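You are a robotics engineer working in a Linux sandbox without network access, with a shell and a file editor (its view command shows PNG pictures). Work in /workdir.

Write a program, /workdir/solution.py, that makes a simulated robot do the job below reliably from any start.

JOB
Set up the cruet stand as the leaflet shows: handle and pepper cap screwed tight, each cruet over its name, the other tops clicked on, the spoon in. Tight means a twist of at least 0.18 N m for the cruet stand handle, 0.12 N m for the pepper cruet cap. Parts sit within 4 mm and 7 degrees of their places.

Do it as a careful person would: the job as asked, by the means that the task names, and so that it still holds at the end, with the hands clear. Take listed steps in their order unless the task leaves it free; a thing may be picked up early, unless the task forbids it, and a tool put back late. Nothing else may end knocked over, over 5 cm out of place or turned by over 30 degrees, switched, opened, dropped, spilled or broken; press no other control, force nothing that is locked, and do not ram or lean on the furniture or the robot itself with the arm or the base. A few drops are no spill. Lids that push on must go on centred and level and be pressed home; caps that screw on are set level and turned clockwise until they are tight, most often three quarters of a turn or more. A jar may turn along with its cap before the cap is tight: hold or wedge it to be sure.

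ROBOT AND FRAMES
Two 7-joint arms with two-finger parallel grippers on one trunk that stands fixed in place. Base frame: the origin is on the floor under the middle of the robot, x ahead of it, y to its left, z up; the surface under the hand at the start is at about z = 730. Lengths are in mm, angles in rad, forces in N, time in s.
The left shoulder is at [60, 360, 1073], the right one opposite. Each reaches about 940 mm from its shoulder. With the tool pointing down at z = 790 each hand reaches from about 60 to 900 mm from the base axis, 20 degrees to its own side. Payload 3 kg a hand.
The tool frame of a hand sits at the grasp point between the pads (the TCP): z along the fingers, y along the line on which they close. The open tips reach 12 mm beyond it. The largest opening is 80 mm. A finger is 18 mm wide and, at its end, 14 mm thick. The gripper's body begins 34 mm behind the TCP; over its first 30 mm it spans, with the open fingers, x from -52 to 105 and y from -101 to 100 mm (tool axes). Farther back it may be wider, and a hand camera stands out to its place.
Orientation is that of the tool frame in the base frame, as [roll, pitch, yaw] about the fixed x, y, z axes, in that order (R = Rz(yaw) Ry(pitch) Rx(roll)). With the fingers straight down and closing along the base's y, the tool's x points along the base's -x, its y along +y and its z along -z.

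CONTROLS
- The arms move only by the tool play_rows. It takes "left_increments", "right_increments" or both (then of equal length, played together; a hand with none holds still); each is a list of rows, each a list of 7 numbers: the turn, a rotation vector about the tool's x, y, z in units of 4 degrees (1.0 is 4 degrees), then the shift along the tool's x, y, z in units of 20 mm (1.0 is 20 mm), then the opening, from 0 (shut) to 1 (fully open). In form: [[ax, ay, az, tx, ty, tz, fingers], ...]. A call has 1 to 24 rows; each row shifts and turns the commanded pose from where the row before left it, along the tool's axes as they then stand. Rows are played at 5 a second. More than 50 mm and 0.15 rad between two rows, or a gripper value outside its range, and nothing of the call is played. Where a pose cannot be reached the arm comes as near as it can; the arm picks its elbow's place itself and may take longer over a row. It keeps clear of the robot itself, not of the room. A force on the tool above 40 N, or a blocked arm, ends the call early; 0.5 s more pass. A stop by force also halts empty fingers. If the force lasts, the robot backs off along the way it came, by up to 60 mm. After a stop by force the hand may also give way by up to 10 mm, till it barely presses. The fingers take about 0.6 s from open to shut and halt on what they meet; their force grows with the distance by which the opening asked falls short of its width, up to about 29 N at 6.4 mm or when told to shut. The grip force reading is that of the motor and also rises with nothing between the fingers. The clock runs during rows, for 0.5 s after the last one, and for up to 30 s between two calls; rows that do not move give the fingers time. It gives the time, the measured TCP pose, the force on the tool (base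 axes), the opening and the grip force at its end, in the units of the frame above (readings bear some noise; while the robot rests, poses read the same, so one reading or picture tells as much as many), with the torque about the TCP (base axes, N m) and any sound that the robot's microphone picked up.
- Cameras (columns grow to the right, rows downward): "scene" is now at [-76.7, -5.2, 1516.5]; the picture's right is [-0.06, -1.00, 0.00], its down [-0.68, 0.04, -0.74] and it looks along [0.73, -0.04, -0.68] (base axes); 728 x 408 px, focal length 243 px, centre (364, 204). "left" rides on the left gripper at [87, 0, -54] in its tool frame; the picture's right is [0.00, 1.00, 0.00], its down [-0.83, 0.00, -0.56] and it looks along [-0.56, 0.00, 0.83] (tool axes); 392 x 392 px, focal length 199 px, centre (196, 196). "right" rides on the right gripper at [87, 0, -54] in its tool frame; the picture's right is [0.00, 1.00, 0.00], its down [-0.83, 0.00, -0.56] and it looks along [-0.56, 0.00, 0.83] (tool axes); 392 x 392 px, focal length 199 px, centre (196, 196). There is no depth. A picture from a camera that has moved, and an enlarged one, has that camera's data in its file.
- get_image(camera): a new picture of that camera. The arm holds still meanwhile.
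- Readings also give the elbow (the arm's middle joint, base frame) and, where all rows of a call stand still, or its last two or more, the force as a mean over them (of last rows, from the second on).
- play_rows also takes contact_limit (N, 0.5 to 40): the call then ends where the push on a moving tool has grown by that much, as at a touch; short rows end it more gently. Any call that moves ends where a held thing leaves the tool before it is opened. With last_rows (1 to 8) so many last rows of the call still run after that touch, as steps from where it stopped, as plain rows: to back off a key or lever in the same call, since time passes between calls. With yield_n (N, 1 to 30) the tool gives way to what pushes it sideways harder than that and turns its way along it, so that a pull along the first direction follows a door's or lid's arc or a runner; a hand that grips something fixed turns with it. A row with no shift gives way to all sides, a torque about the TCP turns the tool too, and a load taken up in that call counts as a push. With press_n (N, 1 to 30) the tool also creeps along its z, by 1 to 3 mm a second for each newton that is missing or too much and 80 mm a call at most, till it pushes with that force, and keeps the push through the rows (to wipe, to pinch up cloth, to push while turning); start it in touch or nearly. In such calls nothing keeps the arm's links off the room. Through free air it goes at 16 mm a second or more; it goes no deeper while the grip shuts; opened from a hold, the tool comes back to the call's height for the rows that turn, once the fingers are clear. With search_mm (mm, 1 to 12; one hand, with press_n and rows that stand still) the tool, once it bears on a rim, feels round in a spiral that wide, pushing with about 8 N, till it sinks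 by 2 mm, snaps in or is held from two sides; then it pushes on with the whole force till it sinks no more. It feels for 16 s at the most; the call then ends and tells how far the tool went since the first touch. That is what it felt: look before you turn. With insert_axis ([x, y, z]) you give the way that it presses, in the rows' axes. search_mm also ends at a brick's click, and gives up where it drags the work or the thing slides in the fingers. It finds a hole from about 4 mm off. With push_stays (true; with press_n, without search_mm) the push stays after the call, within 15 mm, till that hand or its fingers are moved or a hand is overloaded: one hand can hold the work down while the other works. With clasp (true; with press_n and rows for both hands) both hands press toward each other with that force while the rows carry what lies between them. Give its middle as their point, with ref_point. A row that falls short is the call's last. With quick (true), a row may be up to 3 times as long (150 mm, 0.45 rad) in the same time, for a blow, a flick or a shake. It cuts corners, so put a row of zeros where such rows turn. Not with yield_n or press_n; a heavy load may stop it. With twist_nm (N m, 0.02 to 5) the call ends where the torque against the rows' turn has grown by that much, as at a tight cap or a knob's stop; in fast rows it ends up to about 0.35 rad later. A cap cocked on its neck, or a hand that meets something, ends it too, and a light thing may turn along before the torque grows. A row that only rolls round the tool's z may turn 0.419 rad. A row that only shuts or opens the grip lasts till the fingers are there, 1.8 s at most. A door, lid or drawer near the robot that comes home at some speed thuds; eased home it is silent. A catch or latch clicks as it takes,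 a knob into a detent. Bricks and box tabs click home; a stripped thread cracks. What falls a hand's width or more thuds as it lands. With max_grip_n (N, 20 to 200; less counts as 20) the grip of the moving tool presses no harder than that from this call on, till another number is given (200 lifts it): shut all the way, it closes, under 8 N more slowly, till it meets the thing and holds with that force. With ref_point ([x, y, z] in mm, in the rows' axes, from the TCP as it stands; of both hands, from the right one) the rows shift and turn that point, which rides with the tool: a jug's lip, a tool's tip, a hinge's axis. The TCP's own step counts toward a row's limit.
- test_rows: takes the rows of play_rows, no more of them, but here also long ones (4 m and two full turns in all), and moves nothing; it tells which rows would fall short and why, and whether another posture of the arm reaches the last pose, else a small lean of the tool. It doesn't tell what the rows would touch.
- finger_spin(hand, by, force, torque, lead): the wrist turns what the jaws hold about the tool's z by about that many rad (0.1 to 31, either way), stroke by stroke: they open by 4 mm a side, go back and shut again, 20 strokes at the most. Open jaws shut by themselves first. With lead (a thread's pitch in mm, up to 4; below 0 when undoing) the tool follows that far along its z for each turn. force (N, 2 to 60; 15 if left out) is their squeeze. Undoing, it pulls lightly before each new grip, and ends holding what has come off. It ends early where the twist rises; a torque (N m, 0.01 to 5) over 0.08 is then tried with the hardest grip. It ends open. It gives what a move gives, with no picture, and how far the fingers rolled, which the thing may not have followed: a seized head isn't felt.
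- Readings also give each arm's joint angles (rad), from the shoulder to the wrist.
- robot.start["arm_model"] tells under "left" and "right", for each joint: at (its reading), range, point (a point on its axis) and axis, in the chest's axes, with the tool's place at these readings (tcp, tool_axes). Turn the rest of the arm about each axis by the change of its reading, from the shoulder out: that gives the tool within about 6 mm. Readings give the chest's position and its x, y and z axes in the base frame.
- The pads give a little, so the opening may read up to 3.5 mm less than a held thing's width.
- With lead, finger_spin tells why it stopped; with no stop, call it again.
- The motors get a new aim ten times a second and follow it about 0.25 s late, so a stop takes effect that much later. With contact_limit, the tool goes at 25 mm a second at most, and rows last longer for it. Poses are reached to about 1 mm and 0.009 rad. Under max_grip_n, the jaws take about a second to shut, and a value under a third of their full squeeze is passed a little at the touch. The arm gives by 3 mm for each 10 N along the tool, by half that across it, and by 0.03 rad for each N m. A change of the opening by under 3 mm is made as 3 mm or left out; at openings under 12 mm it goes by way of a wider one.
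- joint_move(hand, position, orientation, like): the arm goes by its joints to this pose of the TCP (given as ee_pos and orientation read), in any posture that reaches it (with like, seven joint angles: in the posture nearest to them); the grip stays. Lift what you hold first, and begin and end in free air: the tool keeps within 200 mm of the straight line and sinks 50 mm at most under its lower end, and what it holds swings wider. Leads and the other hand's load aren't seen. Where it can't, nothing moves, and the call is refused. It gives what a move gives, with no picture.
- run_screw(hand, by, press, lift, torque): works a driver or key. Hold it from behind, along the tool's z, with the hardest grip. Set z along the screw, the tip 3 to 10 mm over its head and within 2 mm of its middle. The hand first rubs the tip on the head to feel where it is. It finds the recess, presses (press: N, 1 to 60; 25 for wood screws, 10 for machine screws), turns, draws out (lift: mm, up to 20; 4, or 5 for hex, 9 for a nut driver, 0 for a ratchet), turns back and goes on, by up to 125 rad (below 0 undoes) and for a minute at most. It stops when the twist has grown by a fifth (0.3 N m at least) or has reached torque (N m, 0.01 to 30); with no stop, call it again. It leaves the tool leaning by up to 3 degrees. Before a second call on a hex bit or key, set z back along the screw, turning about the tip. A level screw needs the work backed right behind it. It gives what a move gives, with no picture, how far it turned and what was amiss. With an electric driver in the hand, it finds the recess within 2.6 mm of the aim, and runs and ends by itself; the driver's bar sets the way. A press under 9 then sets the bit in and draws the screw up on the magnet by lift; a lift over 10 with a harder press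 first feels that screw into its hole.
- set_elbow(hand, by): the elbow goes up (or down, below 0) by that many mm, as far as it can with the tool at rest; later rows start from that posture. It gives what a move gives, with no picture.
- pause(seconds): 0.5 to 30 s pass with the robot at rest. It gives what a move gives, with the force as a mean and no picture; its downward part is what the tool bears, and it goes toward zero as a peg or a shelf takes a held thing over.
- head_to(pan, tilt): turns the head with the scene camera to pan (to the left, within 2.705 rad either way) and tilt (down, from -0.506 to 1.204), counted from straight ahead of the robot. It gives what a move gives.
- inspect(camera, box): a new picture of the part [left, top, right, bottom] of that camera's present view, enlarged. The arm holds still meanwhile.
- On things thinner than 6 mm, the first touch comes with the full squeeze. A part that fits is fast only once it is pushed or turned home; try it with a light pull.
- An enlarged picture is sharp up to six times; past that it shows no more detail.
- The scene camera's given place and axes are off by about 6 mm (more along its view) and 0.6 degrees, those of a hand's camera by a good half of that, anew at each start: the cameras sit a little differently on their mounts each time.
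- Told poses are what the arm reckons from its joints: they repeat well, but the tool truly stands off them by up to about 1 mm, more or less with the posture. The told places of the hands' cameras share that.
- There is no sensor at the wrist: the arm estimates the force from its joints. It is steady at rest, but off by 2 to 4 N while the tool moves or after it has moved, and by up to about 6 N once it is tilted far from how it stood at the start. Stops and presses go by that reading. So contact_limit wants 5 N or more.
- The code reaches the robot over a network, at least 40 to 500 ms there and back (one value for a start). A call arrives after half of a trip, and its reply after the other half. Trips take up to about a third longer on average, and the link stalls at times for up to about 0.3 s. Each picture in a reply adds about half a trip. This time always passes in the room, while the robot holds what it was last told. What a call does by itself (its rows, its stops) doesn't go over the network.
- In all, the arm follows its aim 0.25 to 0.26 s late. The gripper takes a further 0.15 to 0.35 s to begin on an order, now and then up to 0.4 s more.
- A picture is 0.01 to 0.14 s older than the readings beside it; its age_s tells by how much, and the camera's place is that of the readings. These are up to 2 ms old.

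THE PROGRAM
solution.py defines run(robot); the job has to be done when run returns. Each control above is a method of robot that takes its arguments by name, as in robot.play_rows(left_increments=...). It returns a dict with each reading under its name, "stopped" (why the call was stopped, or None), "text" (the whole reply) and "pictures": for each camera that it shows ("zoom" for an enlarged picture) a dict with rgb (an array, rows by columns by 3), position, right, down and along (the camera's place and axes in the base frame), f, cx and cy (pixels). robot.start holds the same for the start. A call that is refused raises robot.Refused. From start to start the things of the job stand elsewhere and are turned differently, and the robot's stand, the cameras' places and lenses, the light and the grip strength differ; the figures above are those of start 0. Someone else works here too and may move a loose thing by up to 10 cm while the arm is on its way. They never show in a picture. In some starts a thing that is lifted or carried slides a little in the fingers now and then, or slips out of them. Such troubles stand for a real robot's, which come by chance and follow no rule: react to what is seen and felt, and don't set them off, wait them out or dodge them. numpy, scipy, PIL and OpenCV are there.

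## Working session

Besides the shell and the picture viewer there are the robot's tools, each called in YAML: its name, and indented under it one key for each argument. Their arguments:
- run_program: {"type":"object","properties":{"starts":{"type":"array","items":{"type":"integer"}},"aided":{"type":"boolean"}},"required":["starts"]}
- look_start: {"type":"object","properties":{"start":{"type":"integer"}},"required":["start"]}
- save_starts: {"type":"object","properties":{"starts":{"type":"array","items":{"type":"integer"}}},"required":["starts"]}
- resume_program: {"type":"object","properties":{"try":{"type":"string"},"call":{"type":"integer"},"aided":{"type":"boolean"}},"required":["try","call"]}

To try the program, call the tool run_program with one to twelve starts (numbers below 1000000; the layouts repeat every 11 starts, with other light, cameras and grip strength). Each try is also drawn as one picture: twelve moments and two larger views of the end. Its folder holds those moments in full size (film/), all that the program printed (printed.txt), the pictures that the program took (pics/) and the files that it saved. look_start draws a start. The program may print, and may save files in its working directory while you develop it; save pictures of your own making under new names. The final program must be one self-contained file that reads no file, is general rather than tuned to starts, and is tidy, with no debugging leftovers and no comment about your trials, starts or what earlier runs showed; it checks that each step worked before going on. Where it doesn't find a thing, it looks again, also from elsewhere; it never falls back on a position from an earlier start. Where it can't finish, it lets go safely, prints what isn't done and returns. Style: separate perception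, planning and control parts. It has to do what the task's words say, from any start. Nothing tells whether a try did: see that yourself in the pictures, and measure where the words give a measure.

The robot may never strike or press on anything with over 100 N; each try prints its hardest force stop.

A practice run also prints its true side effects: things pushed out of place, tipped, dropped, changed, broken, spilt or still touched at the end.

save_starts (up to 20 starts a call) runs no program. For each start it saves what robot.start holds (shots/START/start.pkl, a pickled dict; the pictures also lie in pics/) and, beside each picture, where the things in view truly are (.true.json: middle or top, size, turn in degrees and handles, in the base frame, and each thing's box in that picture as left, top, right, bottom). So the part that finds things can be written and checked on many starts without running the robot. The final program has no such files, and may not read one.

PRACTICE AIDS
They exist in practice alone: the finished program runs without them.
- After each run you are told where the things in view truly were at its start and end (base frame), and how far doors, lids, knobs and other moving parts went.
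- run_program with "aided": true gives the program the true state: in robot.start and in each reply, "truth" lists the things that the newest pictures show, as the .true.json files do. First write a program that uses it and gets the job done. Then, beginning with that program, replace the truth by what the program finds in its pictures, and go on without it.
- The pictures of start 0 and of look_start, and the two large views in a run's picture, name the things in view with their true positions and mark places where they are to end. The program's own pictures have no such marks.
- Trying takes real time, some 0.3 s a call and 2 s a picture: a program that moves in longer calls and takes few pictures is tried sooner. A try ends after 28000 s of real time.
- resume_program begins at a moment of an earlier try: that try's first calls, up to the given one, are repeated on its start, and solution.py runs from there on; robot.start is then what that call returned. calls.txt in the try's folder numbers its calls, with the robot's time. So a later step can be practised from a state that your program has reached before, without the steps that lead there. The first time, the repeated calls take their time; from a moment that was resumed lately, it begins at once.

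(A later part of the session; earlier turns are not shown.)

```bash
cd /workdir && cat src/c_perception.py
```

```text
# =============================================================================
# Perception
# =============================================================================

CREAM_LEVEL = np.array([215.0, 208.0, 190.0])
# How the hues look once the cream name disc reads CREAM_LEVEL: the mean and the spread of the
# logarithms of red over green and of green over blue.  Steel stands for all greys.
HUES = [(YELLOW, 0.18, 0.08, 1.20, 0.30), (YELLOW, 0.12, 0.08, 0.72, 0.13),
        (RED, 1.10, 0.35, 0.09, 0.09), (RED, 0.42, 0.15, 0.11, 0.07),
        (STEEL, 0.03, 0.06, 0.11, 0.085), (BLUE, -0.22, 0.15, -0.47, 0.18),
        (WOOD, 0.25, 0.06, 0.38, 0.06), (WOOD, 0.42, 0.09, 0.52, 0.09),
        (BAIZE, -0.37, 0.13, 0.28, 0.08)]


def colour_shares(rgb):
    """How well each pixel goes with each colour; greys are told apart by their brightness."""
    r, g, b = np.moveaxis(np.log(rgb + np.float32(12)), -1, 0)
    shares = np.zeros((CLEAR + 1,) + r.shape, np.float32)
    for colour, warm, warm_spread, yellow, yellow_spread in HUES:
        off = ((r - g - warm) / warm_spread) ** 2 + ((g - b - yellow) / yellow_spread) ** 2
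        shares[colour] += (1 + off / 6) ** -4
    shares /= shares.sum(0)
    light = (r + g + b) / 3
    shares[BLACK] = shares[STEEL] * np.interp(light, (2.75, 3.15, 4.6, 5.1), (0, 1, 1, 0))
    shares[[STEEL, CREAM]] = shares[STEEL] * np.interp(light, (3.7, 4.5), (0, 1))
    return np.moveaxis(shares, 0, -1)


def sample(image, pixels):
    flat = pixels.reshape(-1, pixels.shape[-2], 2).astype(np.float32) - 0.5
    found = cv2.remap(image, flat, None, cv2.INTER_LINEAR, borderMode=cv2.BORDER_REPLICATE)
    return found.reshape(pixels.shape[:-1] + image.shape[2:])


def told_pose(picture):
    axes = np.stack([picture["right"], picture["down"], picture["along"]], 1)
    return pose_of(Rotation.from_matrix(axes).as_matrix(), picture["position"])


class Camera:
    """A hand's camera: its told place on the tool, how far that is off, and its colour gains."""

    def __init__(self, picture, tool):
        self.mount = inverse(tool) @ told_pose(picture)
        self.f, self.size = picture["f"], len(picture["rgb"])
        self.error, self.gain = np.eye(4), np.ones(3, np.float32)


Edges = namedtuple("Edges", "point normal offset weight length")


class View:
    """One picture of a hand's camera."""

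    def __init__(self, camera, picture, tool, opening, load=None):
        self.camera, self.tool, self.riders = camera, tool, gripper_bodies(tool, opening)
        if load:
            self.riders.append(Body(load.shape, tool @ load.pose))
        self.told, self.f = told_pose(picture), picture["f"]
        self.centre = np.array([picture["cx"], picture["cy"]])
        self.rgb = cv2.GaussianBlur(np.asarray(picture["rgb"], np.float32), None, 0.7)
        self.size, self.shares, self.masks = np.array(self.rgb.shape[1::-1]), None, {}

    @property
    def pose(self):
        return self.told @ self.camera.error

    def project(self, points):
        """The pixels of points, and how many pixels a millimetre takes there."""
        local = carry(inverse(self.pose), points)
        scale = self.f / np.maximum(local[..., 2:], 1)
        return local[..., :2] * scale + self.centre, scale[..., 0]

    def shows(self, points, border=3):
        pixels, _ = self.project(points)
        return ((pixels > border) & (pixels < self.size - border)).all(-1)

    def meets(self, body, rays, limit, margin):
        eye = carry(inverse(body.pose), self.pose[:3, 3])
        return body.shape.blocks(eye, rays @ body.pose[:3, :3], limit, margin)

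    def colour_map(self, bodies):
        """The colours' shares, all zero beyond the picture and where known things are."""
        if self.shares is None:
            self.shares = (colour_shares(self.rgb * self.camera.gain) * 255).astype(np.uint8)
            self.shares[..., CLEAR] = 255
        cells = np.stack(np.meshgrid(*(np.arange(2, n, 4) for n in self.size)), -1)
        rays = unit(np.dstack([(cells - self.centre) / self.f, np.ones(cells.shape[:2])]))
        rays, free = rays.reshape(-1, 3) @ self.pose[:3, :3].T, True
        for body in self.riders + bodies:
            key = body.shape, body.pose.tobytes()
            if key not in self.masks:
                self.masks[key] = self.meets(body, rays, np.inf, 1.0)
            free = free & ~self.masks[key]
        free = cv2.resize(free.reshape(cells.shape[:2]).astype(np.uint8), tuple(self.size))
        return np.pad(self.shares * free[..., None], ((1, 1), (1, 1), (0, 0)))

    def visible_outline(self, body, bodies):
        lines = body.shape.outline(carry(inverse(body.pose), self.pose[:3, 3]), body.pose[2, :3])
        points = carry(body.pose, lines.point)
        rays = points - self.pose[:3, 3]
        seen = self.shows(points)
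        for other in [rider for rider in self.riders if rider.shape is not body.shape] + bodies:
            seen &= ~self.meets(other, unit(rays), np.linalg.norm(rays, axis=1) - 2.5, 0.7)
        return selected(lines, seen)

    def edges(self, lines, pose, reach):
        """For each outline point, the best edge in the picture within a reach of it."""
        points, normals = carry(pose, lines.point), lines.outward @ pose[:3, :3].T
        pixels, scale = self.project(points)
        across = (self.project(points + normals)[0] - pixels)[:, None]
        pixel = 1 / scale[:, None]
        step = np.maximum(reach / 12, 0.35 * pixel)
        offsets = step * np.arange(-13, 14)
        fine, wide = np.maximum(step, 0.8 * pixel), np.maximum(step + 1.7 * pixel, 0.7)
        inner, before, after, outer = sample(self.rgb, pixels[:, None] + across * np.stack(
            [offsets + side for side in (-wide, -fine, fine, wide)])[..., None]) * self.camera.gain
        slope = np.linalg.norm(after - before, axis=-1)
        contrast = np.linalg.norm(outer - inner, axis=-1) / (30 + (outer + inner).mean(-1) / 2)
        rows = np.arange(len(points))
        within, without = colour_shares(np.stack([inner, outer]))[:, rows, :, lines.inside].swapaxes(0, 1)
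        plain = lines.inside[:, None] == CLEAR
        agreement = np.where(plain, 0.8, 0.1 + 0.3 * within + 0.6 * np.maximum(within - without, 0))
        merit = (agreement * contrast ** 2 / (contrast ** 2 + 0.15 ** 2))[:, 1:-1]
        merit *= (slope[:, 1:-1] >= slope[:, :-2]) & (slope[:, 1:-1] > slope[:, 2:])
        best = (merit * np.exp(-(offsets[:, 1:-1] / (reach + pixel)) ** 2)).argmax(1)
        a, b, c = (slope[rows, best + k] for k in range(3))
        peak = np.clip((a - c) / (2 * (a + c - 2 * b) - 1e-6), -0.5, 0.5)
        return Edges(points, normals, step[:, 0] * (best - 12 + peak), merit[rows, best],
                     lines.length * np.where(plain[:, 0], 0.35, 1))

    def noise(self, point):
        """How far an edge near a point may lie off for the picture's own reasons."""
        return 0.15 + (0.5 + 0.0012 * self.f) / self.project(point)[1]


def twist_rows(edges, about):
    """How edges move along their normals for a shift (mm) and a turn (degrees) about a point."""
    return np.hstack([edges.normal, np.radians(np.cross(edges.point - about, edges.normal))])


def twisted(twist, about):
    size = np.linalg.norm(twist[3:])
    return shift(twist[:3]) @ turn(twist[3:] / (size + 1e-12), size, about)


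def trust(edges, residual, tolerance):
    return edges.weight * edges.length / (1 + (residual / tolerance) ** 2) ** 2


Fit = namedtuple("Fit", "pose support seen")
LOOSE = (20, 20, 20, 25, 25, 25)
LEVEL, UPRIGHT = (20, 20, 1e-3, 1e-4, 1e-4, 25), (20, 20, 1.5, 1e-4, 1e-4, 25)
IN_HAND = (2, 0.7, 2, 0.7, 3, 0.7)
SEATED, UNSURE = (0.6, 0.6, 0.3, 0.5, 0.5, 0.5), (1.5, 1.5, 2, 2, 2, 2)
FAR, NEAR = (6, 4, 2.5, 1.5, 1), (2.5, 1.5, 1)
NOTHING = Fit(None, 0, 0)
LEAST_SUPPORT, STAND_SUPPORT = 0.2, 0.32
FLOORS = np.array([0, 6, 12, 17])


def fit(body, views, bodies, spread=LOOSE, reaches=FAR, axes=np.eye(3), about=None):
    """Moves a body till its outline lies on the pictures' edges.

    `spread` tells how far it may shift along and turn about the given axes.  The result's
    support is the part of the visible outline that has an edge; `seen` is that outline's length.
    """
    shape, pose = body
    about = carry(pose, shape.centre) if about is None else about
    prior = np.zeros((8, 7))
    prior[:6, :6] = np.kron(np.eye(2), axes.T) / np.reshape(spread, (6, 1))
    prior[6, 6] = 1 / shape.vagueness
    prior[7, 3:6] = pose[:3, 2] * 10 * shape.is_round
    state, support, seen = np.zeros(7), 0, 0
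    for reach in reaches:
        found = [(view, view.visible_outline(Body(shape, pose), bodies)) for view in views
                 if view.shows(about, -shape.radius * view.project(about)[1])]
        found = [(view.edges(lines, pose, reach), view.noise(about))
                 for view, lines in found if len(lines.point)]
        if not found:
            return Fit(body.pose, 0, 0)
        edges = joined([edges for edges, _ in found])
        noise = np.concatenate([np.full(len(e.point), noise) for e, noise in found])
        rows = np.hstack([twist_rows(edges, about + state[:3]), np.ones((len(noise), 1))])
        change = np.append(np.zeros(6), state[6])
        for _ in range(5):
            weight = trust(edges, edges.offset - rows @ change, 0.6 * reach + noise) / noise ** 2 / 10
            known = np.append(state[:6], 0)
            change = np.linalg.solve(rows.T * weight @ rows + prior.T @ prior,
                                     rows.T * weight @ edges.offset - prior.T @ prior @ known)
        pose = twisted(change[:6], about + state[:3]) @ pose
        state, seen = known + change, edges.length.sum()
        support = trust(edges, edges.offset - rows @ change, 3 * noise).sum() / seen
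    return Fit(pose, support, seen)


def rough_places(part, views, bodies, region, floors, count):
    """The poses at rest within a region that match the pictures' colours best."""
    shape, grain, maps = part.shape, part.grain, [view.colour_map(bodies) for view in views]

    def read(k, pixels, moves, colour):
        """The shares of a colour and whether they are known, for each move of the pixels."""
        column, row = (np.clip(np.add.outer(*(np.clip(v[..., i], -9e3, 9e3).astype(np.int16)
                                              for v in (moves + 1, pixels + 0.5))),
                               0, maps[k].shape[1 - i] - 1) for i in (0, 1))
        index = (row.astype(np.int32) * maps[k].shape[1] + column) * (CLEAR + 1)
        return maps[k].take(index + np.int32(colour)), maps[k].take(index + CLEAR) > 0

    def scores(group, turns):
        middle, gain, looks = group.mean(0), 0, np.zeros((len(group), len(turns)))
        for k, view in enumerate(views):
            if view.shows(middle, -shape.radius * view.project(middle)[1]):
                toward = unit(view.pose[:3, 3] - middle)
                points, outward, colours = map(
                    np.array, zip(*(shape.rough_outline(toward @ r, r[2]) for r in turns)))
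                (inside, known_in), (outside, known_out) = (read(k, view.project(
                    middle + (points + side * grain * outward - part.anchor) @ turns.swapaxes(1, 2)
                )[0], view.project(group)[0] - view.project(middle)[0], colours)
                    for side in (-1.6, 2.2))
                known = known_in & known_out
                gain += (known * (inside.astype(np.int16) - outside)).mean(-1) / 255
                looks += known.mean(-1)
        return gain / (looks + 0.5)

    grid = np.stack(np.meshgrid(*(np.arange(a, b, 2.0 * grain) for a, b in zip(*region)), [0]), -1)
    found = []
    for tilt in part.tilts:
        steps = 1 if shape.is_round and tilt % 180 == 0 else int(np.clip(1.6 * shape.radius, 24, 96))
        turns = (turn(UP, np.arange(steps) * 360 / steps) @ turn(X, tilt))[:, :3, :3]
        height = -((shape.points - part.anchor) @ turns[0, 2]).min()
        anchors = np.concatenate([grid.reshape(-1, 3) + (floor + height) * UP for floor in floors])
        if grain == 1:
            votes, looks = np.sum([read(k, np.zeros(2), view.project(anchors)[0], part.colour)
                                   for k, view in enumerate(views)], 0)
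            votes = votes / 255 / (looks + 0.3)
            anchors = anchors[np.argsort(-votes)[:min((votes > 0.35).sum(), 8000)]]
        cells = anchors[:, :2] // (40 * np.sqrt(grain)) @ (1, 1000)
        for cell in np.unique(cells):
            group = anchors[cells == cell]
            table = scores(group, turns)
            i, j = np.unravel_index(np.argsort(-table, None)[:40], table.shape)
            found += zip(table[i, j], pose_of(turns[j], group[i] - turns[j] @ part.anchor))
    kept = []
    for score, pose in sorted(found, key=lambda entry: -entry[0]):
        if len(kept) == count or score < max([0.02] + [0.5 * best for best, _ in kept]):
            break
        if all(apart(shape, pose, other) > 10 * grain for _, other in kept):
            kept.append((score, pose))
    return [pose for _, pose in kept]


def apart(shape, a, b):
    """How far the ends of a shape's axis lie from each other in two poses."""
    ends = [(0, 0, 0), 2 * shape.centre * UP]
    return np.linalg.norm(carry(a, ends) - carry(b, ends), axis=1).max()


def gap(body, bodies):
    """The least distance from a body to the others; below zero where it reaches into them."""
    points = carry(body.pose, body.shape.points)
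    return min((shape.distance(carry(inverse(pose), points)).min() for shape, pose in bodies),
               default=np.inf)


def fit_resting(part, pose, views, bodies, board, reaches=FAR):
    """Fits a part as it usually rests on the ground, or freely if that explains clearly more."""
    shape, ground = part.shape, [Body(BOARD, board), Body(TABLE, board)]
    free = fit(Body(shape, pose), views, bodies, LOOSE, reaches)
    fits = [free._replace(support=free.support * 0.8 - 0.01 * abs(
        gap(Body(shape, free.pose), bodies + ground)))]
    for start in (free.pose, pose):
        axis, centre = start[:3, 2], carry(start, shape.centre)
        tilt = min(part.tilts, key=lambda usual: abs(usual - angle_between(axis, UP)))
        level = turn(UP, heading(np.cross(UP, axis) if tilt % 180 else start[:3, 0])) @ turn(X, tilt)
        level = lowered(shape, placed(level, centre - carry(level, shape.centre)),
                        floor_under(centre, board))
        rest = fit(Body(shape, level), views, bodies, LEVEL, reaches[1:])
        if gap(Body(shape, rest.pose), bodies + ground) > -2:
            fits.append(rest._replace(support=rest.support * (1 if tilt == part.tilts[0] else 0.9)))
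            if rest.support > fits[0].support:
                break
    return max(fits, key=merit)


def floor_under(point, board):
    """The height of the board's or the table's top at a point."""
    on_board = (np.abs(carry(inverse(board), point)[:2]) < BOARD.solids[0].half[:2]).all()
    return board[2, 3] + BOARD_THICKNESS * on_board


def merit(found):
    return found.support * found.seen ** 0.3


def balance(camera, view, base):
    """Sets a camera's colour gains from the cream name disc."""
    _, i, j = NAMES["mustard cruet"]
    ring = Turned.spun([12, PLATE], np.arange(40) * np.pi / 20) + (i * PITCH, j * PITCH, 0)
    camera.gain = (CREAM_LEVEL / np.percentile(
        sample(view.rgb, view.project(carry(base, ring))[0]), 65, 0)).astype(np.float32)


def calibrate(camera, views, base):
    """Fits a camera's mount and the base's pose to pictures of the names from several sides.

    Gives the base's pose, and whether all the pictures agree with it.
    """
    prior = np.diag(1 / np.array([50, 50, 6, 1e-4, 1e-4, 20, 4, 4, 4, 0.5, 0.5, 0.5]) ** 2)
    camera.error, state = np.eye(4), np.zeros(12)
    for reach in (12, 8, 5, 3, 2, 1.5, 1):
        found, rows = [], []
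        for view in views:
            lines = view.visible_outline(Body(BASE, base), [])
            found.append(view.edges(selected(lines, lines.inside != STEEL), base, reach))
            rows.append(np.hstack([twist_rows(found[-1], base[:3, 3]), -twist_rows(
                found[-1], view.pose[:3, 3]) @ np.kron(np.eye(2), view.pose[:3, :3])]))
        edges, rows, change = joined(found), np.vstack(rows), np.zeros(12)
        for _ in range(4):
            weight = trust(edges, edges.offset - rows @ change, reach + 0.5) / 2
            change = np.linalg.solve(rows.T * weight @ rows + prior,
                                     rows.T * weight @ edges.offset - prior @ state)
        base = twisted(change[:6], base[:3, 3]) @ base
        camera.error, state = camera.error @ twisted(change[6:], np.zeros(3)), state + change
    fits = [fit(Body(BASE, base), [view], [], LEVEL, FAR) for view in views]
    return base, all(apart(BASE, one.pose, base) < 3 and one.support > 0.3 for one in fits)


def find_large(name, views, bodies, region, floor):
    """The best fit of the base, the board or the leaflet, which all stand level."""
    part = PARTS[name]
    return max((fit(Body(part.shape, pose), views, bodies, LEVEL, (20, 10) * (part.grain > 1) + FAR)
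                for pose in rough_places(part, views, bodies, region, [floor], 3)),
               key=merit, default=NOTHING)


def square(centre, reach):
    return centre[:2] - reach, centre[:2] + reach


Held = namedtuple("Held", "name hand grip width")       # grip: the part's pose in the tool frame


class Scene:
    """What is known of where the things are."""

    def __init__(self):
        self.parts, self.poses, self.held = dict(PARTS), {}, None
        self.on_stand, self.supports = ["base"], {}

    def body(self, name):
        return Body(self.parts[name].shape, self.poses[name])

    def centre(self, name):
        return carry(self.poses[name], self.parts[name].shape.centre)

    def load(self, hand):
        """What a hand holds, in its tool frame."""
        held = self.held
        return Body(self.parts[held.name].shape, held.grip) if held and held.hand == hand else None

    def loose(self):
        return [name for name in self.poses if self.parts[name].host and name not in self.on_stand]

    def fixed(self, *shapes):
        return [Body(shape, self.poses["board"]) for shape in shapes if "board" in self.poses]

    def things(self, *without):
        """Everything that rests on the board or the table."""
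        without += ("board", self.held and self.held.name)
        return self.fixed(HOLDERS) + [self.body(name) for name in self.poses if name not in without]

    def obstacles(self, *without):
        return self.things(*without) + self.fixed(BOARD, TABLE)

    def seat(self, name):
        part = self.parts[name]
        return self.poses[part.host] @ part.seat

    def drop(self, tool):
        """Notes that the held part has left the hand, and so lies somewhere below."""
        name, pose = self.held.name, tool @ self.held.grip
        floor = floor_under(pose[:3, 3], self.poses["board"])
        self.poses[name], self.held = lowered(self.parts[name].shape, pose, floor), None

    def move_stand(self, pose):
        change = pose @ inverse(self.poses["base"])
        self.poses.update({name: change @ self.poses[name] for name in self.on_stand})

    def refit_board(self, views):
        board = self.poses["board"]
        self.poses["board"] = fit(assembled(board, self.fixed(BOARD, HOLDERS)), views, [], LEVEL).pose

    def track(self, body, views, bodies):
        """The pose of an upright thing near its last place, or None if it is not there.

        Its height is left a little free, since that is where an arm's own error shows most.
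        """
        floor = floor_under(body.pose[:3, 3], self.poses["board"])
        found = fit(Body(body.shape, raised(body.pose, floor - body.pose[2, 3])), views, bodies, UPRIGHT)
        moved = apart(body.shape, found.pose, body.pose) > 5
        return found.pose if found.support > (STAND_SUPPORT if moved else LEAST_SUPPORT) else None

    def track_stand(self, views):
        """Fits the stand near its last place, and tells whether it is there."""
        stand = assembled(self.poses["base"], map(self.body, self.on_stand))
        pose = self.track(stand, views, self.things(*self.on_stand))
        if pose is not None:
            self.move_stand(pose)
        return pose is not None

    def find_stand(self, views):
        """Searches round the stand's last place for it."""
        base = self.poses["base"]
        stand, bodies = assembled(base, map(self.body, self.on_stand)), self.things(*self.on_stand)
        part = PARTS["base"]._replace(shape=stand.shape, grain=2)
        starts = rough_places(part, views, bodies, square(base[:3, 3], 180), [base[2, 3]], 4)
        found = max((fit(Body(stand.shape, pose), views, bodies, LEVEL, (10,) + FAR)
                     for pose in [base, *starts]), key=merit)
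        if found.support > STAND_SUPPORT:
            self.move_stand(found.pose)
        return found.support > STAND_SUPPORT

    def find(self, name, views, region, leaning=False):
        """Searches a region for a loose part, and tells whether it is there."""
        part, board, bodies = self.parts[name], self.poses["board"], self.things(name)
        searched = part._replace(tilts=part.tilts + (30, 60, 110) * leaning)
        starts = rough_places(searched, views, bodies, region, board[2, 3] + FLOORS, 5)
        if name in self.poses:
            starts.append(self.poses[name])
        found = max((fit_resting(part, pose, views, bodies, board) for pose in starts),
                    key=merit, default=NOTHING)
        if found.support > LEAST_SUPPORT:
            self.poses[name], self.supports[name] = found.pose, found.support
        return found.support > LEAST_SUPPORT

    def still_there(self, name, views):
        """Whether a loose part shows as well as it did, unless the pictures hardly show its place."""
        found = fit(self.body(name), views, self.things(name), LEVEL, NEAR)
        return (found.seen < 5 * self.parts[name].shape.radius
                or found.support > 0.6 * self.supports.get(name, 0.4))

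    def refit(self, name, views):
        """Refines a loose part's pose, and tells whether the last picture still shows it there."""
        part, bodies = self.parts[name], self.things(name)
        last = fit(self.body(name), views[-1:], bodies, LEVEL)
        if (last.support < max(LEAST_SUPPORT, 0.5 * self.supports.get(name, 0))
                or apart(part.shape, last.pose, self.poses[name]) > 6):
            return False
        self.poses[name] = fit_resting(part, last.pose, views, bodies, self.poses["board"]).pose
        return True

    def track_host(self, name, views):
        """Fits a part that is to take another one, and tells whether it is still there."""
        for some in (views[-1:], views):
            if name in self.on_stand:
                if not self.track_stand(some):
                    return False
            elif (pose := self.track(self.body(name), some, self.things(name))) is None:
                return False
            else:
                self.poses[name] = pose
        if name in self.on_stand[1:]:
            self.poses[name] = fit(self.body(name), views, self.things(name), SEATED, NEAR).pose
        return True

    def is_seated(self, name, views, tolerance=3.0):
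        """Fits a part at its seat, and tells whether it sits there."""
        shape, seat = self.parts[name].shape, self.seat(name)
        found = fit(Body(shape, seat), views, self.things(name), UNSURE)
        if found.support > LEAST_SUPPORT:
            self.poses[name] = found.pose
        return found.support > LEAST_SUPPORT and apart(shape, found.pose, seat) < tolerance

    def has_risen(self, name, view, height):
        """Whether a picture shows a part higher up rather than where it stood."""
        stood, risen = (fit(Body(self.parts[name].shape, raised(self.poses[name], rise)), [view],
                            self.things(name), IN_HAND, NEAR) for rise in (0, height))
        return merit(risen) > merit(stood)

    def refit_held(self, view):
        """Fits the held part to a picture, as far as it can slide between the pads."""
        name, tool = self.held.name, view.tool
        self.poses[name] = tool @ self.held.grip
        found = fit(self.body(name), [view], [], IN_HAND, FAR, tool[:3, :3], tool[:3, 3])
        if found.support > LEAST_SUPPORT:
            self.poses[name] = found.pose
            self.held = self.held._replace(grip=inverse(tool) @ found.pose)
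        return found
```

```bash
cd /workdir && cat src/a_geometry.py; cat dev/tail.py dev/build.py dev/lg.sh
```

```text
"""Sets up a cruet stand with two arms and their hand cameras.

The program has five parts: geometry and the shapes of the things, perception
(outlines of those shapes fitted to pictures), planning (grasps, put-down spots
and ways that keep clear of everything), control (the robot's calls) and the job
itself.  Lengths are in mm, angles in degrees unless a name says otherwise, and
poses are 4 x 4 matrices in the base frame.
"""
from collections import Counter, namedtuple
from copy import copy
from functools import partial
from itertools import compress, islice, product

import cv2
import numpy as np
from scipy.spatial.transform import Rotation

# =============================================================================
# Geometry
# =============================================================================

X, Y, UP = np.eye(3)


def unit(v):
    v = np.asarray(v, float)
    return v / (np.linalg.norm(v, axis=-1, keepdims=True) + 1e-12)


def dot(a, b):
    return (a * b).sum(-1)


def pose_of(rotation=np.eye(3), position=(0, 0, 0)):
    rotation, position = np.asarray(rotation), np.asarray(position)
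    pose = np.zeros(np.broadcast_shapes(rotation.shape[:-2], position.shape[:-1]) + (4, 4))
    pose[..., :3, :3], pose[..., :3, 3], pose[..., 3, 3] = rotation, position, 1
    return pose


def shift(*vector):
    return pose_of(position=np.hstack(vector))


def turn(axis, angle, about=(0, 0, 0)):
    """The turn by an angle (or several) round an axis through a point."""
    vector = np.multiply.outer(np.radians(angle), axis)
    rotation = Rotation.from_rotvec(vector).as_matrix()
    return pose_of(rotation, about - rotation @ np.asarray(about, float))


def inverse(pose):
    rotation = np.swapaxes(pose[..., :3, :3], -1, -2)
    return pose_of(rotation, -(rotation @ pose[..., :3, 3:])[..., 0])


def carry(pose, points):
    return np.asarray(points) @ np.swapaxes(pose[..., :3, :3], -1, -2) + (
        pose[:3, 3] if pose.ndim == 2 else pose[..., None, :3, 3])


def aligning(a, b):
    """The shortest turn that takes direction a to direction b."""
    axis = np.cross(a, b)
    return turn(unit(axis) if np.linalg.norm(axis) > 1e-6 else X, angle_between(a, b))


def angle_between(a, b):
    return np.degrees(np.arccos(np.clip(dot(unit(a), unit(b)), -1, 1)))


def heading(vector):
    return np.degrees(np.arctan2(vector[..., 1], vector[..., 0]))


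def wrap(angle, period=360.0):
    return (angle + period / 2) % period - period / 2


def step_between(a, b):
    """The shift (base axes) and the rotation vector (a's axes, rad) from pose a to pose b."""
    return b[:3, 3] - a[:3, 3], Rotation.from_matrix(a[:3, :3].T @ b[:3, :3]).as_rotvec()


def subdivide(poses, length, angle):
    """Poses along a chain of straight pieces, at most that far apart, without the first."""
    chain = []
    for a, b in zip(poses, poses[1:]):
        move, spin = step_between(a, b)
        count = int(np.ceil(max(np.linalg.norm(move) / length,
                                np.degrees(np.linalg.norm(spin)) / angle, 1e-6)))
        parts = np.arange(1, count + 1)[:, None] / count
        chain.extend(pose_of(a[:3, :3] @ Rotation.from_rotvec(parts * spin).as_matrix(),
                             a[:3, 3] + parts * move))
    return np.array(chain)


def raised(pose, height):
    return shift(0, 0, height) @ pose


def drawn_back(tool, length):
    return tool @ shift(0, 0, -length)


def pointing(azimuth, lean, roll=0):
    """A tool whose fingers lean from straight down toward an azimuth.

    With roll 0 the camera is on the low, near side; with roll 180 on the high, far side.
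    """
    return turn(UP, azimuth) @ turn(Y, 180 - np.asarray(lean)) @ turn(UP, roll)


def placed(pose, position):
    return pose_of(pose[..., :3, :3], position)


# =============================================================================
# Shapes
# =============================================================================

YELLOW, RED, BLACK, CREAM, BLUE, STEEL, WOOD, BAIZE, CLEAR = range(9)

# Where two faces meet: point, direction, both normals, the way across, both colours, length.
Seams = namedtuple("Seams", "point tangent normal_a normal_b across colour_a colour_b length")
# What a camera sees of the seams: `inside` is the colour on the side that `outward` leaves.
Outline = namedtuple("Outline", "point outward inside length")


def joined(records):
    return type(records[0])(*map(np.concatenate, zip(*records)))


def selected(record, which):
    return type(record)(*(field[which] for field in record))


class Turned:
    """A round solid, from its profile: (radius, height, colour of the next stretch) points."""

    CELL, RIM = 0.25, 4.0

    def __init__(self, profile, place=np.eye(4)):
        self.place = place
        self.corners = np.array([p[:2] for p in profile], float)
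        self.colours = []
        for p in profile[:-1]:
            self.colours.append(p[2] if len(p) > 2 else self.colours[-1])
        self.opaque = any(colour != CLEAR for colour in self.colours)
        self.low = np.array([0, self.corners[:, 1].min() - self.RIM])
        self.high = self.corners.max(0) + self.RIM
        cells = np.stack(np.meshgrid(*(np.arange(a, b + 1, self.CELL)
                                       for a, b in zip(self.low, self.high)), indexing="ij"), -1)
        nearest, inside = np.inf, False
        for a, b in zip(self.corners, np.roll(self.corners, -1, 0)):
            if a[0] or b[0]:
                along = np.clip((cells - a) @ (b - a) / (dot(b - a, b - a) + 1e-9), 0, 1)
                nearest = np.minimum(nearest, np.linalg.norm(
                    cells - a - along[..., None] * (b - a), axis=-1))
            if a[1] != b[1]:
                crossing = a[0] + (cells[..., 1] - a[1]) * (b[0] - a[0]) / (b[1] - a[1])
                inside = inside ^ (((a[1] > cells[..., 1]) != (b[1] > cells[..., 1]))
                                   & (cells[..., 0] < crossing))
        self.table = np.where(inside, -nearest, nearest).astype(np.float32)

    def distance(self, points):
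        flat = np.stack([np.hypot(points[..., 0], points[..., 1]), points[..., 2]], -1)
        near = np.clip(flat, self.low, self.high)
        cell = ((near - self.low) / self.CELL + 0.5).astype(int)
        value, beyond = self.table[cell[..., 0], cell[..., 1]], np.linalg.norm(flat - near, axis=-1)
        return np.where(beyond > 0, np.hypot(value, beyond), value)

    @staticmethod
    def spun(flat, angles):
        return np.stack([flat[0] * np.cos(angles), flat[0] * np.sin(angles),
                         np.full_like(angles, flat[1])], -1)

    def stations(self, spacing):
        """Points along the profile, with the number of their stretch and their length."""
        for i, (a, b) in enumerate(zip(self.corners, self.corners[1:])):
            count = int(np.ceil(np.linalg.norm(b - a) / spacing))
            for k in range(count):
                yield a + (b - a) * (k + 0.5) / count, i, np.linalg.norm(b - a) / count

    def surface(self, spacing):
        rings = [*self.corners, *(flat for flat, _, length in self.stations(spacing)
                                  if length > spacing / 2)]
        return np.concatenate([
            self.spun(flat, np.linspace(0, 2 * np.pi, 1 + int(6.3 * flat[0] / spacing), False))
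            for flat in rings])

    def seams(self):
        runs = unit(np.diff(self.corners, axis=0))
        normals = runs[:, ::-1] * [1, -1]
        closed = np.allclose(self.corners[0], self.corners[-1])
        found = []

        def add(flat, angles, a, b, spread, length):
            same = np.ones(len(angles))
            along, around = self.spun(runs[a] + runs[b], angles), self.spun(X, angles + np.pi / 2)
            tangent, across = (unit(along), around) if spread else (around, along)
            found.append(Seams(
                self.spun(flat, angles), tangent, self.spun(normals[a], angles - spread),
                self.spun(normals[b], angles + spread), across,
                same.astype(int) * self.colours[a], same.astype(int) * self.colours[b],
                same * length))

        for i in range(0 if closed else 1, len(runs)):
            radius = self.corners[i, 0]
            angles = np.linspace(0, 2 * np.pi, int(np.clip(3 * radius, 8, 90)), False)
            add(self.corners[i], angles, i - 1, i, 0, 2 * np.pi * radius / len(angles))
        angles = np.linspace(0, 2 * np.pi, 48, False)
        for flat, i, length in self.stations(2.5):
            if abs(runs[i, 1]) > 0.05:
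                add(flat, angles, i, i, np.pi / 48, length)
        return joined(found)


class Block:
    """A box between two corners; without a colour it takes up room but is not seen."""

    def __init__(self, low, high, colour=None, place=np.eye(4)):
        self.place = place @ shift(np.add(low, high) / 2)
        self.half, self.colour = np.abs(np.subtract(high, low)) / 2, colour
        self.opaque = colour is not None

    def distance(self, points):
        out = np.abs(points) - self.half
        return np.linalg.norm(np.maximum(out, 0), axis=-1) + np.minimum(out.max(-1), 0)

    def surface(self, spacing):
        spacing = max(spacing, self.half.max() / 20)
        grid = np.stack(np.meshgrid(*(np.linspace(-h, h, 2 + int(2 * h / spacing))
                                      for h in self.half)), -1).reshape(-1, 3)
        return grid[self.distance(grid) > -1e-6]

    def seams(self):
        found = []
        for along in range(3):
            tangent, a, b = np.roll(np.eye(3), -along, 0)
            count = int(np.clip(self.half[along], 1, 60))
            stations = (np.arange(count)[:, None] + 0.5) / count * 2 - 1
            for side_a, side_b in ((a, b), (a, -b), (-a, b), (-a, -b)):
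                same = np.ones((count, 1))
                found.append(Seams(
                    (stations * tangent + side_a + side_b) * self.half, same * tangent,
                    same * side_a, same * side_b, same * (side_b - side_a),
                    *[np.full(count, self.colour if self.opaque else CLEAR)] * 2,
                    np.full(count, 2 * self.half[along] / count * self.opaque)))
        return joined(found)


class Shape:
    """A rigid thing made of solids; z is its axis and its foot is at z = 0.

    Its vagueness is how much thinner or thicker it may look: polished steel fades at its sides.
    """

    def __init__(self, *solids, is_round=False, vagueness=0.1):
        self.solids, self.is_round, self.vagueness = solids, is_round, vagueness
        self.frames = [inverse(solid.place) for solid in solids]
        self.points = np.concatenate([carry(s.place, s.surface(3.5)) for s in solids])
        self.centre = (self.points.min(0) + self.points.max(0)) / 2 * (UP if is_round else 1)
        self.radius = np.linalg.norm(self.points - self.centre, axis=1).max()
        self.corners = np.array(list(product(*zip(self.points.min(0), self.points.max(0)))))
        seams = []
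        for solid in solids:
            own, rotation = solid.seams(), solid.place[:3, :3].T
            seams.append(Seams(carry(solid.place, own.point),
                               *(vector @ rotation for vector in own[1:5]), *own[5:]))
        self.seams = joined(seams)
        self.known_outlines = {}

    def distance(self, points, opaque_only=False):
        return np.min([solid.distance(carry(frame, points))
                       for solid, frame in zip(self.solids, self.frames)
                       if solid.opaque or not opaque_only], 0)

    def blocks(self, origins, rays, limit=np.inf, margin=-0.3):
        """Which of the rays come within a margin of the opaque part of the shape."""
        offset = self.centre - origins
        along = dot(offset, rays)
        chord = (self.radius + margin) ** 2 - dot(offset, offset) + along ** 2
        half = np.sqrt(np.maximum(chord, 0))
        reach, end = np.maximum(along - half, 1.5), np.minimum(along + half, limit)
        origins, hit = origins + 0 * rays, np.zeros(len(rays), bool)
        live = np.flatnonzero((chord > 0) & (reach < end))
        while len(live):
            gap = self.distance(origins[live] + reach[live, None] * rays[live], True) - margin
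            hit[live[gap < 0]] = True
            reach[live] += np.maximum(gap, 1.5)
            live = live[~hit[live] & (reach[live] < end[live])]
        return hit

    def outline(self, eye, up):
        """The silhouettes and colour borders seen from a point, all in the shape's own frame.

        Steel that mirrors what lies below it has no colour of its own.
        """
        s, ray, sides = self.seams, unit(eye - self.seams.point), []
        for normal, colour in ((s.normal_a, s.colour_a), (s.normal_b, s.colour_b)):
            facing = dot(ray, normal)
            dark = (colour == STEEL) & (2 * facing * (normal @ up) - ray @ up < -0.45)
            sides += [facing > 0, np.where(dark, CLEAR, colour)]
        front_a, colour_a, front_b, colour_b = sides
        rim = front_a != front_b
        first = np.where(rim, front_a, colour_a < colour_b)
        border = front_a & front_b & (colour_a != colour_b)
        crease = front_a & front_b & (dot(s.normal_a, s.normal_b) < 0.75) & (s.colour_a < STEEL)
        keep = (rim | border | crease) & (s.length > 0)
        inside = np.where(rim | border, np.where(first, colour_a, colour_b), CLEAR)[keep]
        s, rim, first, ray = selected(s, keep), rim[keep], first[keep], ray[keep]
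        normal = np.cross(s.tangent, ray)
        away = np.where(rim, dot(normal, s.normal_a + s.normal_b),
                        dot(normal, s.across) * np.where(first, 1, -1))
        lines = Outline(s.point, unit(normal) * np.sign(away)[:, None], inside,
                        s.length * np.linalg.norm(normal, axis=1))
        hidden = self.blocks(lines.point, ray)
        hidden |= rim & self.blocks(lines.point + 0.8 * lines.outward, -ray)
        return selected(lines, ~hidden)

    def rough_outline(self, direction, up, count=56):
        """Evenly spread points of the coloured outline from afar; kept for the next time."""
        spin = turn(UP, heading(direction) * self.is_round)[:3, :3]
        key = tuple(np.round(direction @ spin * 5)), tuple(np.round(up @ spin * 2))
        if key not in self.known_outlines:
            lines = self.outline(self.centre + 2000 * unit(key[0]), unit(key[1]))
            total = np.cumsum(lines.length * np.where(lines.inside == CLEAR, 0.001, 1))
            marks = (np.arange(count) + 0.5) / count * total[-1]
            self.known_outlines[key] = selected(lines, np.searchsorted(total, marks))
        point, outward, colour, _ = self.known_outlines[key]
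        return point @ spin.T, outward @ spin.T, colour


Body = namedtuple("Body", "shape pose")


def assembled(pose, bodies):
    """One body out of several, with its own frame at a pose."""
    solids = []
    for body in bodies:
        for solid in map(copy, body.shape.solids):
            solid.place = inverse(pose) @ body.pose @ solid.place
            solids.append(solid)
    return Body(Shape(*solids), pose)


def lowered(shape, pose, floor):
    """The pose moved straight down, or up, till the shape touches a floor."""
    return raised(pose, floor - carry(pose, shape.points)[:, 2].min())


# ---- development only
import pickle, time, base64, traceback, zlib
RESUME = None
_L = open("log.txt", "a"); _S = {"n": 0, "truth": {}, "views": [], "t0": time.time()}
TRUE={'base':'cruet stand base','frame':'cruet ring frame','handle':'cruet stand handle','pepper cap':'pepper cruet cap','mustard lid':'mustard cruet lid','spoon':'mustard spoon','board':'green baize board','leaflet':'cruet stand leaflet'}
np.set_printoptions(suppress=True, linewidth=200, precision=1)
def note(*a): print(*a, file=_L, flush=True)
def desc(T):
    z=T[:3,2]; lean=angle_between(z,-UP); az=heading(z) if lean>3 else heading(-T[:3,0]); return '%s az%.0f l%.0f r%d'%(T[:3,3],az,lean,180*(T[2,0]>0.06))
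_STD=("stopped","text","clock","pictures","truth","chest position","chest axes","head pan, tilt","arm_model")
_call = Link.__call__
def _logged(self, name, **k):
    _S["n"] += 1
    try: r = _call(self, name, **k)
    except Refusal as e: note("   ", _S["n"], "REFUSED", e, k if name == "joint_move" else ""); raise
    for t in r.get("truth", []): _S["truth"][t["name"]] = (t, _S["n"])
    extra = {a: b for a, b in r.items() if a not in _STD and not a.startswith(("left_", "right_")) and "joints allow" not in a}
    h = k.get("hand") or k.get("camera") or next((a[:-11] for a in k if a.endswith("_increments")), None)
    if name in ("play_rows", "joint_move", "finger_spin"):
        R = self.readings; T = pose_of(Rotation.from_euler("xyz", R[h + "_orientation"]).as_matrix(), R[h + "_ee_pos"])
        o = {a: b for a, b in k.items() if a in ("press_n", "contact_limit", "twist_nm", "search_mm")}
        note("   ", _S["n"], name[:5], h[0], len(k.get(h + "_increments", [])), o or "", desc(T), "F", np.array(R[h + "_ft_force"]), "Mz", R[h + "_moment"][2], "w", R[h + "_gripper_width"], "q", np.array(R[h + "_joint angles"])[3:], (r["stopped"] or "")[:110], extra or "")
    elif extra and name != "inspect" and (name != "test_rows" or any("short" in a for a in extra)): note("   ", _S["n"], name, str(extra)[:260])
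    return r
Link.__call__ = _logged
_look = Arm.look
def _looked(self, point, radius, load=None):
    v = _look(self, point, radius, load); v.n = _S["n"]; sc = _S["job"].scene
    pic = {a: b for a, b in self.link.readings["pictures"]["zoom"].items() if a != "rgb"}
    _S["views"].append(dict(n=v.n, hand=self.hand, pic=pic, tool=v.tool, width=self.width, error=self.camera.error, gain=self.camera.gain, mount=self.camera.mount, poses=dict(sc.poses), held=sc.held and tuple(sc.held), on=list(sc.on_stand), capped=sc.parts["pepper cruet"] is CAPPED, truth={a: b[0] for a, b in _S["truth"].items() if b[1] == v.n}))
    pickle.dump(_S["views"], open("views.pkl", "wb")); note("    look", v.n, "pic", len(_S["views"]))
    return v
Arm.look = _looked
def err(sc, name):
    t = _S["truth"].get(TRUE.get(name, name))
    if name not in sc.poses: return "-"
    P = sc.poses[name]; c = carry(P, PARTS[name].shape.centre); tilt = angle_between(P[:3, 2], UP)
    if not t: return "%s t%.0f" % (c, tilt)
    return "err %s t%.0f/%.0f y%.0f/%.0f@%d" % (c - t[0]["centre"], tilt, t[0]["tilt"], heading(P[:3, 0]), t[0]["yaw"], _S["n"] - t[1])
_fit = fit
def fit(*a, **k):
    _S["fit"] = _fit(*a, **k); return _S["fit"]
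def _wrap(cls, m, after=None):
    f = getattr(cls, m)
    def g(self, *a, **k):
        if not after: note(m, *[x if isinstance(x, str) else "%s %s %s -> %s" % (x.name, x.hand, desc(x.source), x.target is not None and desc(x.target)) for x in a if isinstance(x, (str, Move))], "[%.0fs]" % (time.time() - _S["t0"]))
        r = f(self, *a, **k)
        if after: note("  ", m, after(self, r, *a))
        return r
    setattr(cls, m, g)
for m in ("study", "reach_for", "recover", "put_down", "insert", "let_go", "survey", "calibrate", "find_stand"): _wrap(Handler, m)
_wrap(Scene, "find", lambda s, r, n, *a: "%s %s s%.2f %s" % (n, r, s.supports.get(n, 0), err(s, n)))
_wrap(Scene, "refit", lambda s, r, n, *a: "%s %s s%.2f %s" % (n, r, _S["fit"].support, err(s, n)))
_wrap(Scene, "is_seated", lambda s, r, n, *a: "%s %s s%.2f seen %.0f off %s %.1f %s" % (n, r, _S["fit"].support, _S["fit"].seen, _S["fit"].pose[:3, 3] - s.seat(n)[:3, 3], apart(s.parts[n].shape, _S["fit"].pose, s.seat(n)), err(s, n)))
_wrap(Scene, "has_risen", lambda s, r, n, *a: "%s %s s%.2f" % (n, r, _S["fit"].support))
_wrap(Scene, "track", lambda s, r, b, v, *a: "%d views s%.2f seen %.0f moved %s y%.1f" % (len(v), _S["fit"].support, _S["fit"].seen, (_S["fit"].pose - b.pose)[:3, 3], heading(_S["fit"].pose[:3, 0])))
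_wrap(Scene, "track_host", lambda s, r, n, *a: "%s %s %s" % (n, r, err(s, n)))
_wrap(Scene, "find_stand", lambda s, r, *a: "%s %s" % (r, err(s, "base")))
_wrap(Scene, "refit_held", lambda s, r, *a: "%s s%.2f seen %.0f %s in tool %s lean %.1f" % (s.held.name, r.support, r.seen, err(s, s.held.name), s.held.grip[:3, 3], np.degrees(np.arctan2(s.held.grip[0, 2], -s.held.grip[2, 2]))))
_steps = Job.steps
def _marked(self):
    def mark(goal, step):
        def go(*a):
            h = self.handler; sc = self.scene
            state = dict(n=_S["n"], start=_S["start"], job={a: b for a, b in vars(self).items() if a not in ("handler", "scene", "planner")}, parked=h.parked,
                         scene={a: b for a, b in vars(sc).items() if a not in ("parts", "held")}, held=sc.held and tuple(sc.held), capped=sc.parts["pepper cruet"] is CAPPED,
                         arms={a: (b.opening, vars(b.camera)) for a, b in h.arms.items()})
            pickle.dump(state, open("state%d.pkl" % _S["n"], "wb")); note("=====", goal, a, "call", _S["n"], "[%.0fs]" % (time.time() - _S["t0"]))
            try: return step(*a)
            except Mishap as e: note("!!!!! MISHAP", e); raise
        return goal, go
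    return dict(mark(*s) for s in _steps(self).items())
Job.steps = _marked
def run(robot):
    if RESUME:
        st = pickle.loads(zlib.decompress(base64.b64decode(RESUME))); robot.start.update(st["start"]); _S["n"] = st["n"]
    _S["start"] = {"arm_model": robot.start["arm_model"], "chest position": robot.start["chest position"], "pictures": {h: {**robot.start["pictures"][h], "rgb": [0] * 392} for h in HANDS}}
    job = _S["job"] = Job(robot)
    if RESUME:
        vars(job).update(st["job"]); job.done = set(job.done) if isinstance(job.done, set) else set(list(_steps(job))[:len(job.done)]); vars(job.scene).update(st["scene"]); job.scene.held = st["held"] and Held(*st["held"]); job.handler.parked = st["parked"]
        if st["capped"]: job.scene.parts["pepper cruet"] = CAPPED
        for a, (o, c) in st["arms"].items(): job.handler.arms[a].opening = o; vars(job.handler.arms[a].camera).update(c)
    try: job.run()
    except SystemExit: pass
    note("END [%.0fs]" % (time.time() - _S["t0"]))
import sys,glob,base64,zlib
src=''.join(open(f).read() for f in sorted(glob.glob('/workdir/src/[a-y]_*.py')))
if sys.argv[1:2]!=['final']:
    tail=open('/workdir/dev/tail.py').read()
    if sys.argv[1:]:
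        f=glob.glob(f'/workdir/runs/{sys.argv[1]}*/state{sys.argv[2]}.pkl')[0]
        tail=tail.replace('RESUME = None','RESUME = %r'%base64.b64encode(zlib.compress(open(f,'rb').read())).decode())
    src+=tail
compile(src,'solution.py','exec'); open('/workdir/solution.py','w').write(src)
#!/bin/bash
# lg.sh run [from-pattern] : condensed log
f=$(ls -d /workdir/runs/$1*)/log.txt
sed -n "/${2:-.}/,\$p" $f | grep -vE '^    look' | grep -vE '^    [0-9]+ play_ [lr] [0-9]+  \[.*\]  *$' | cut -c1-${3:-200}
```

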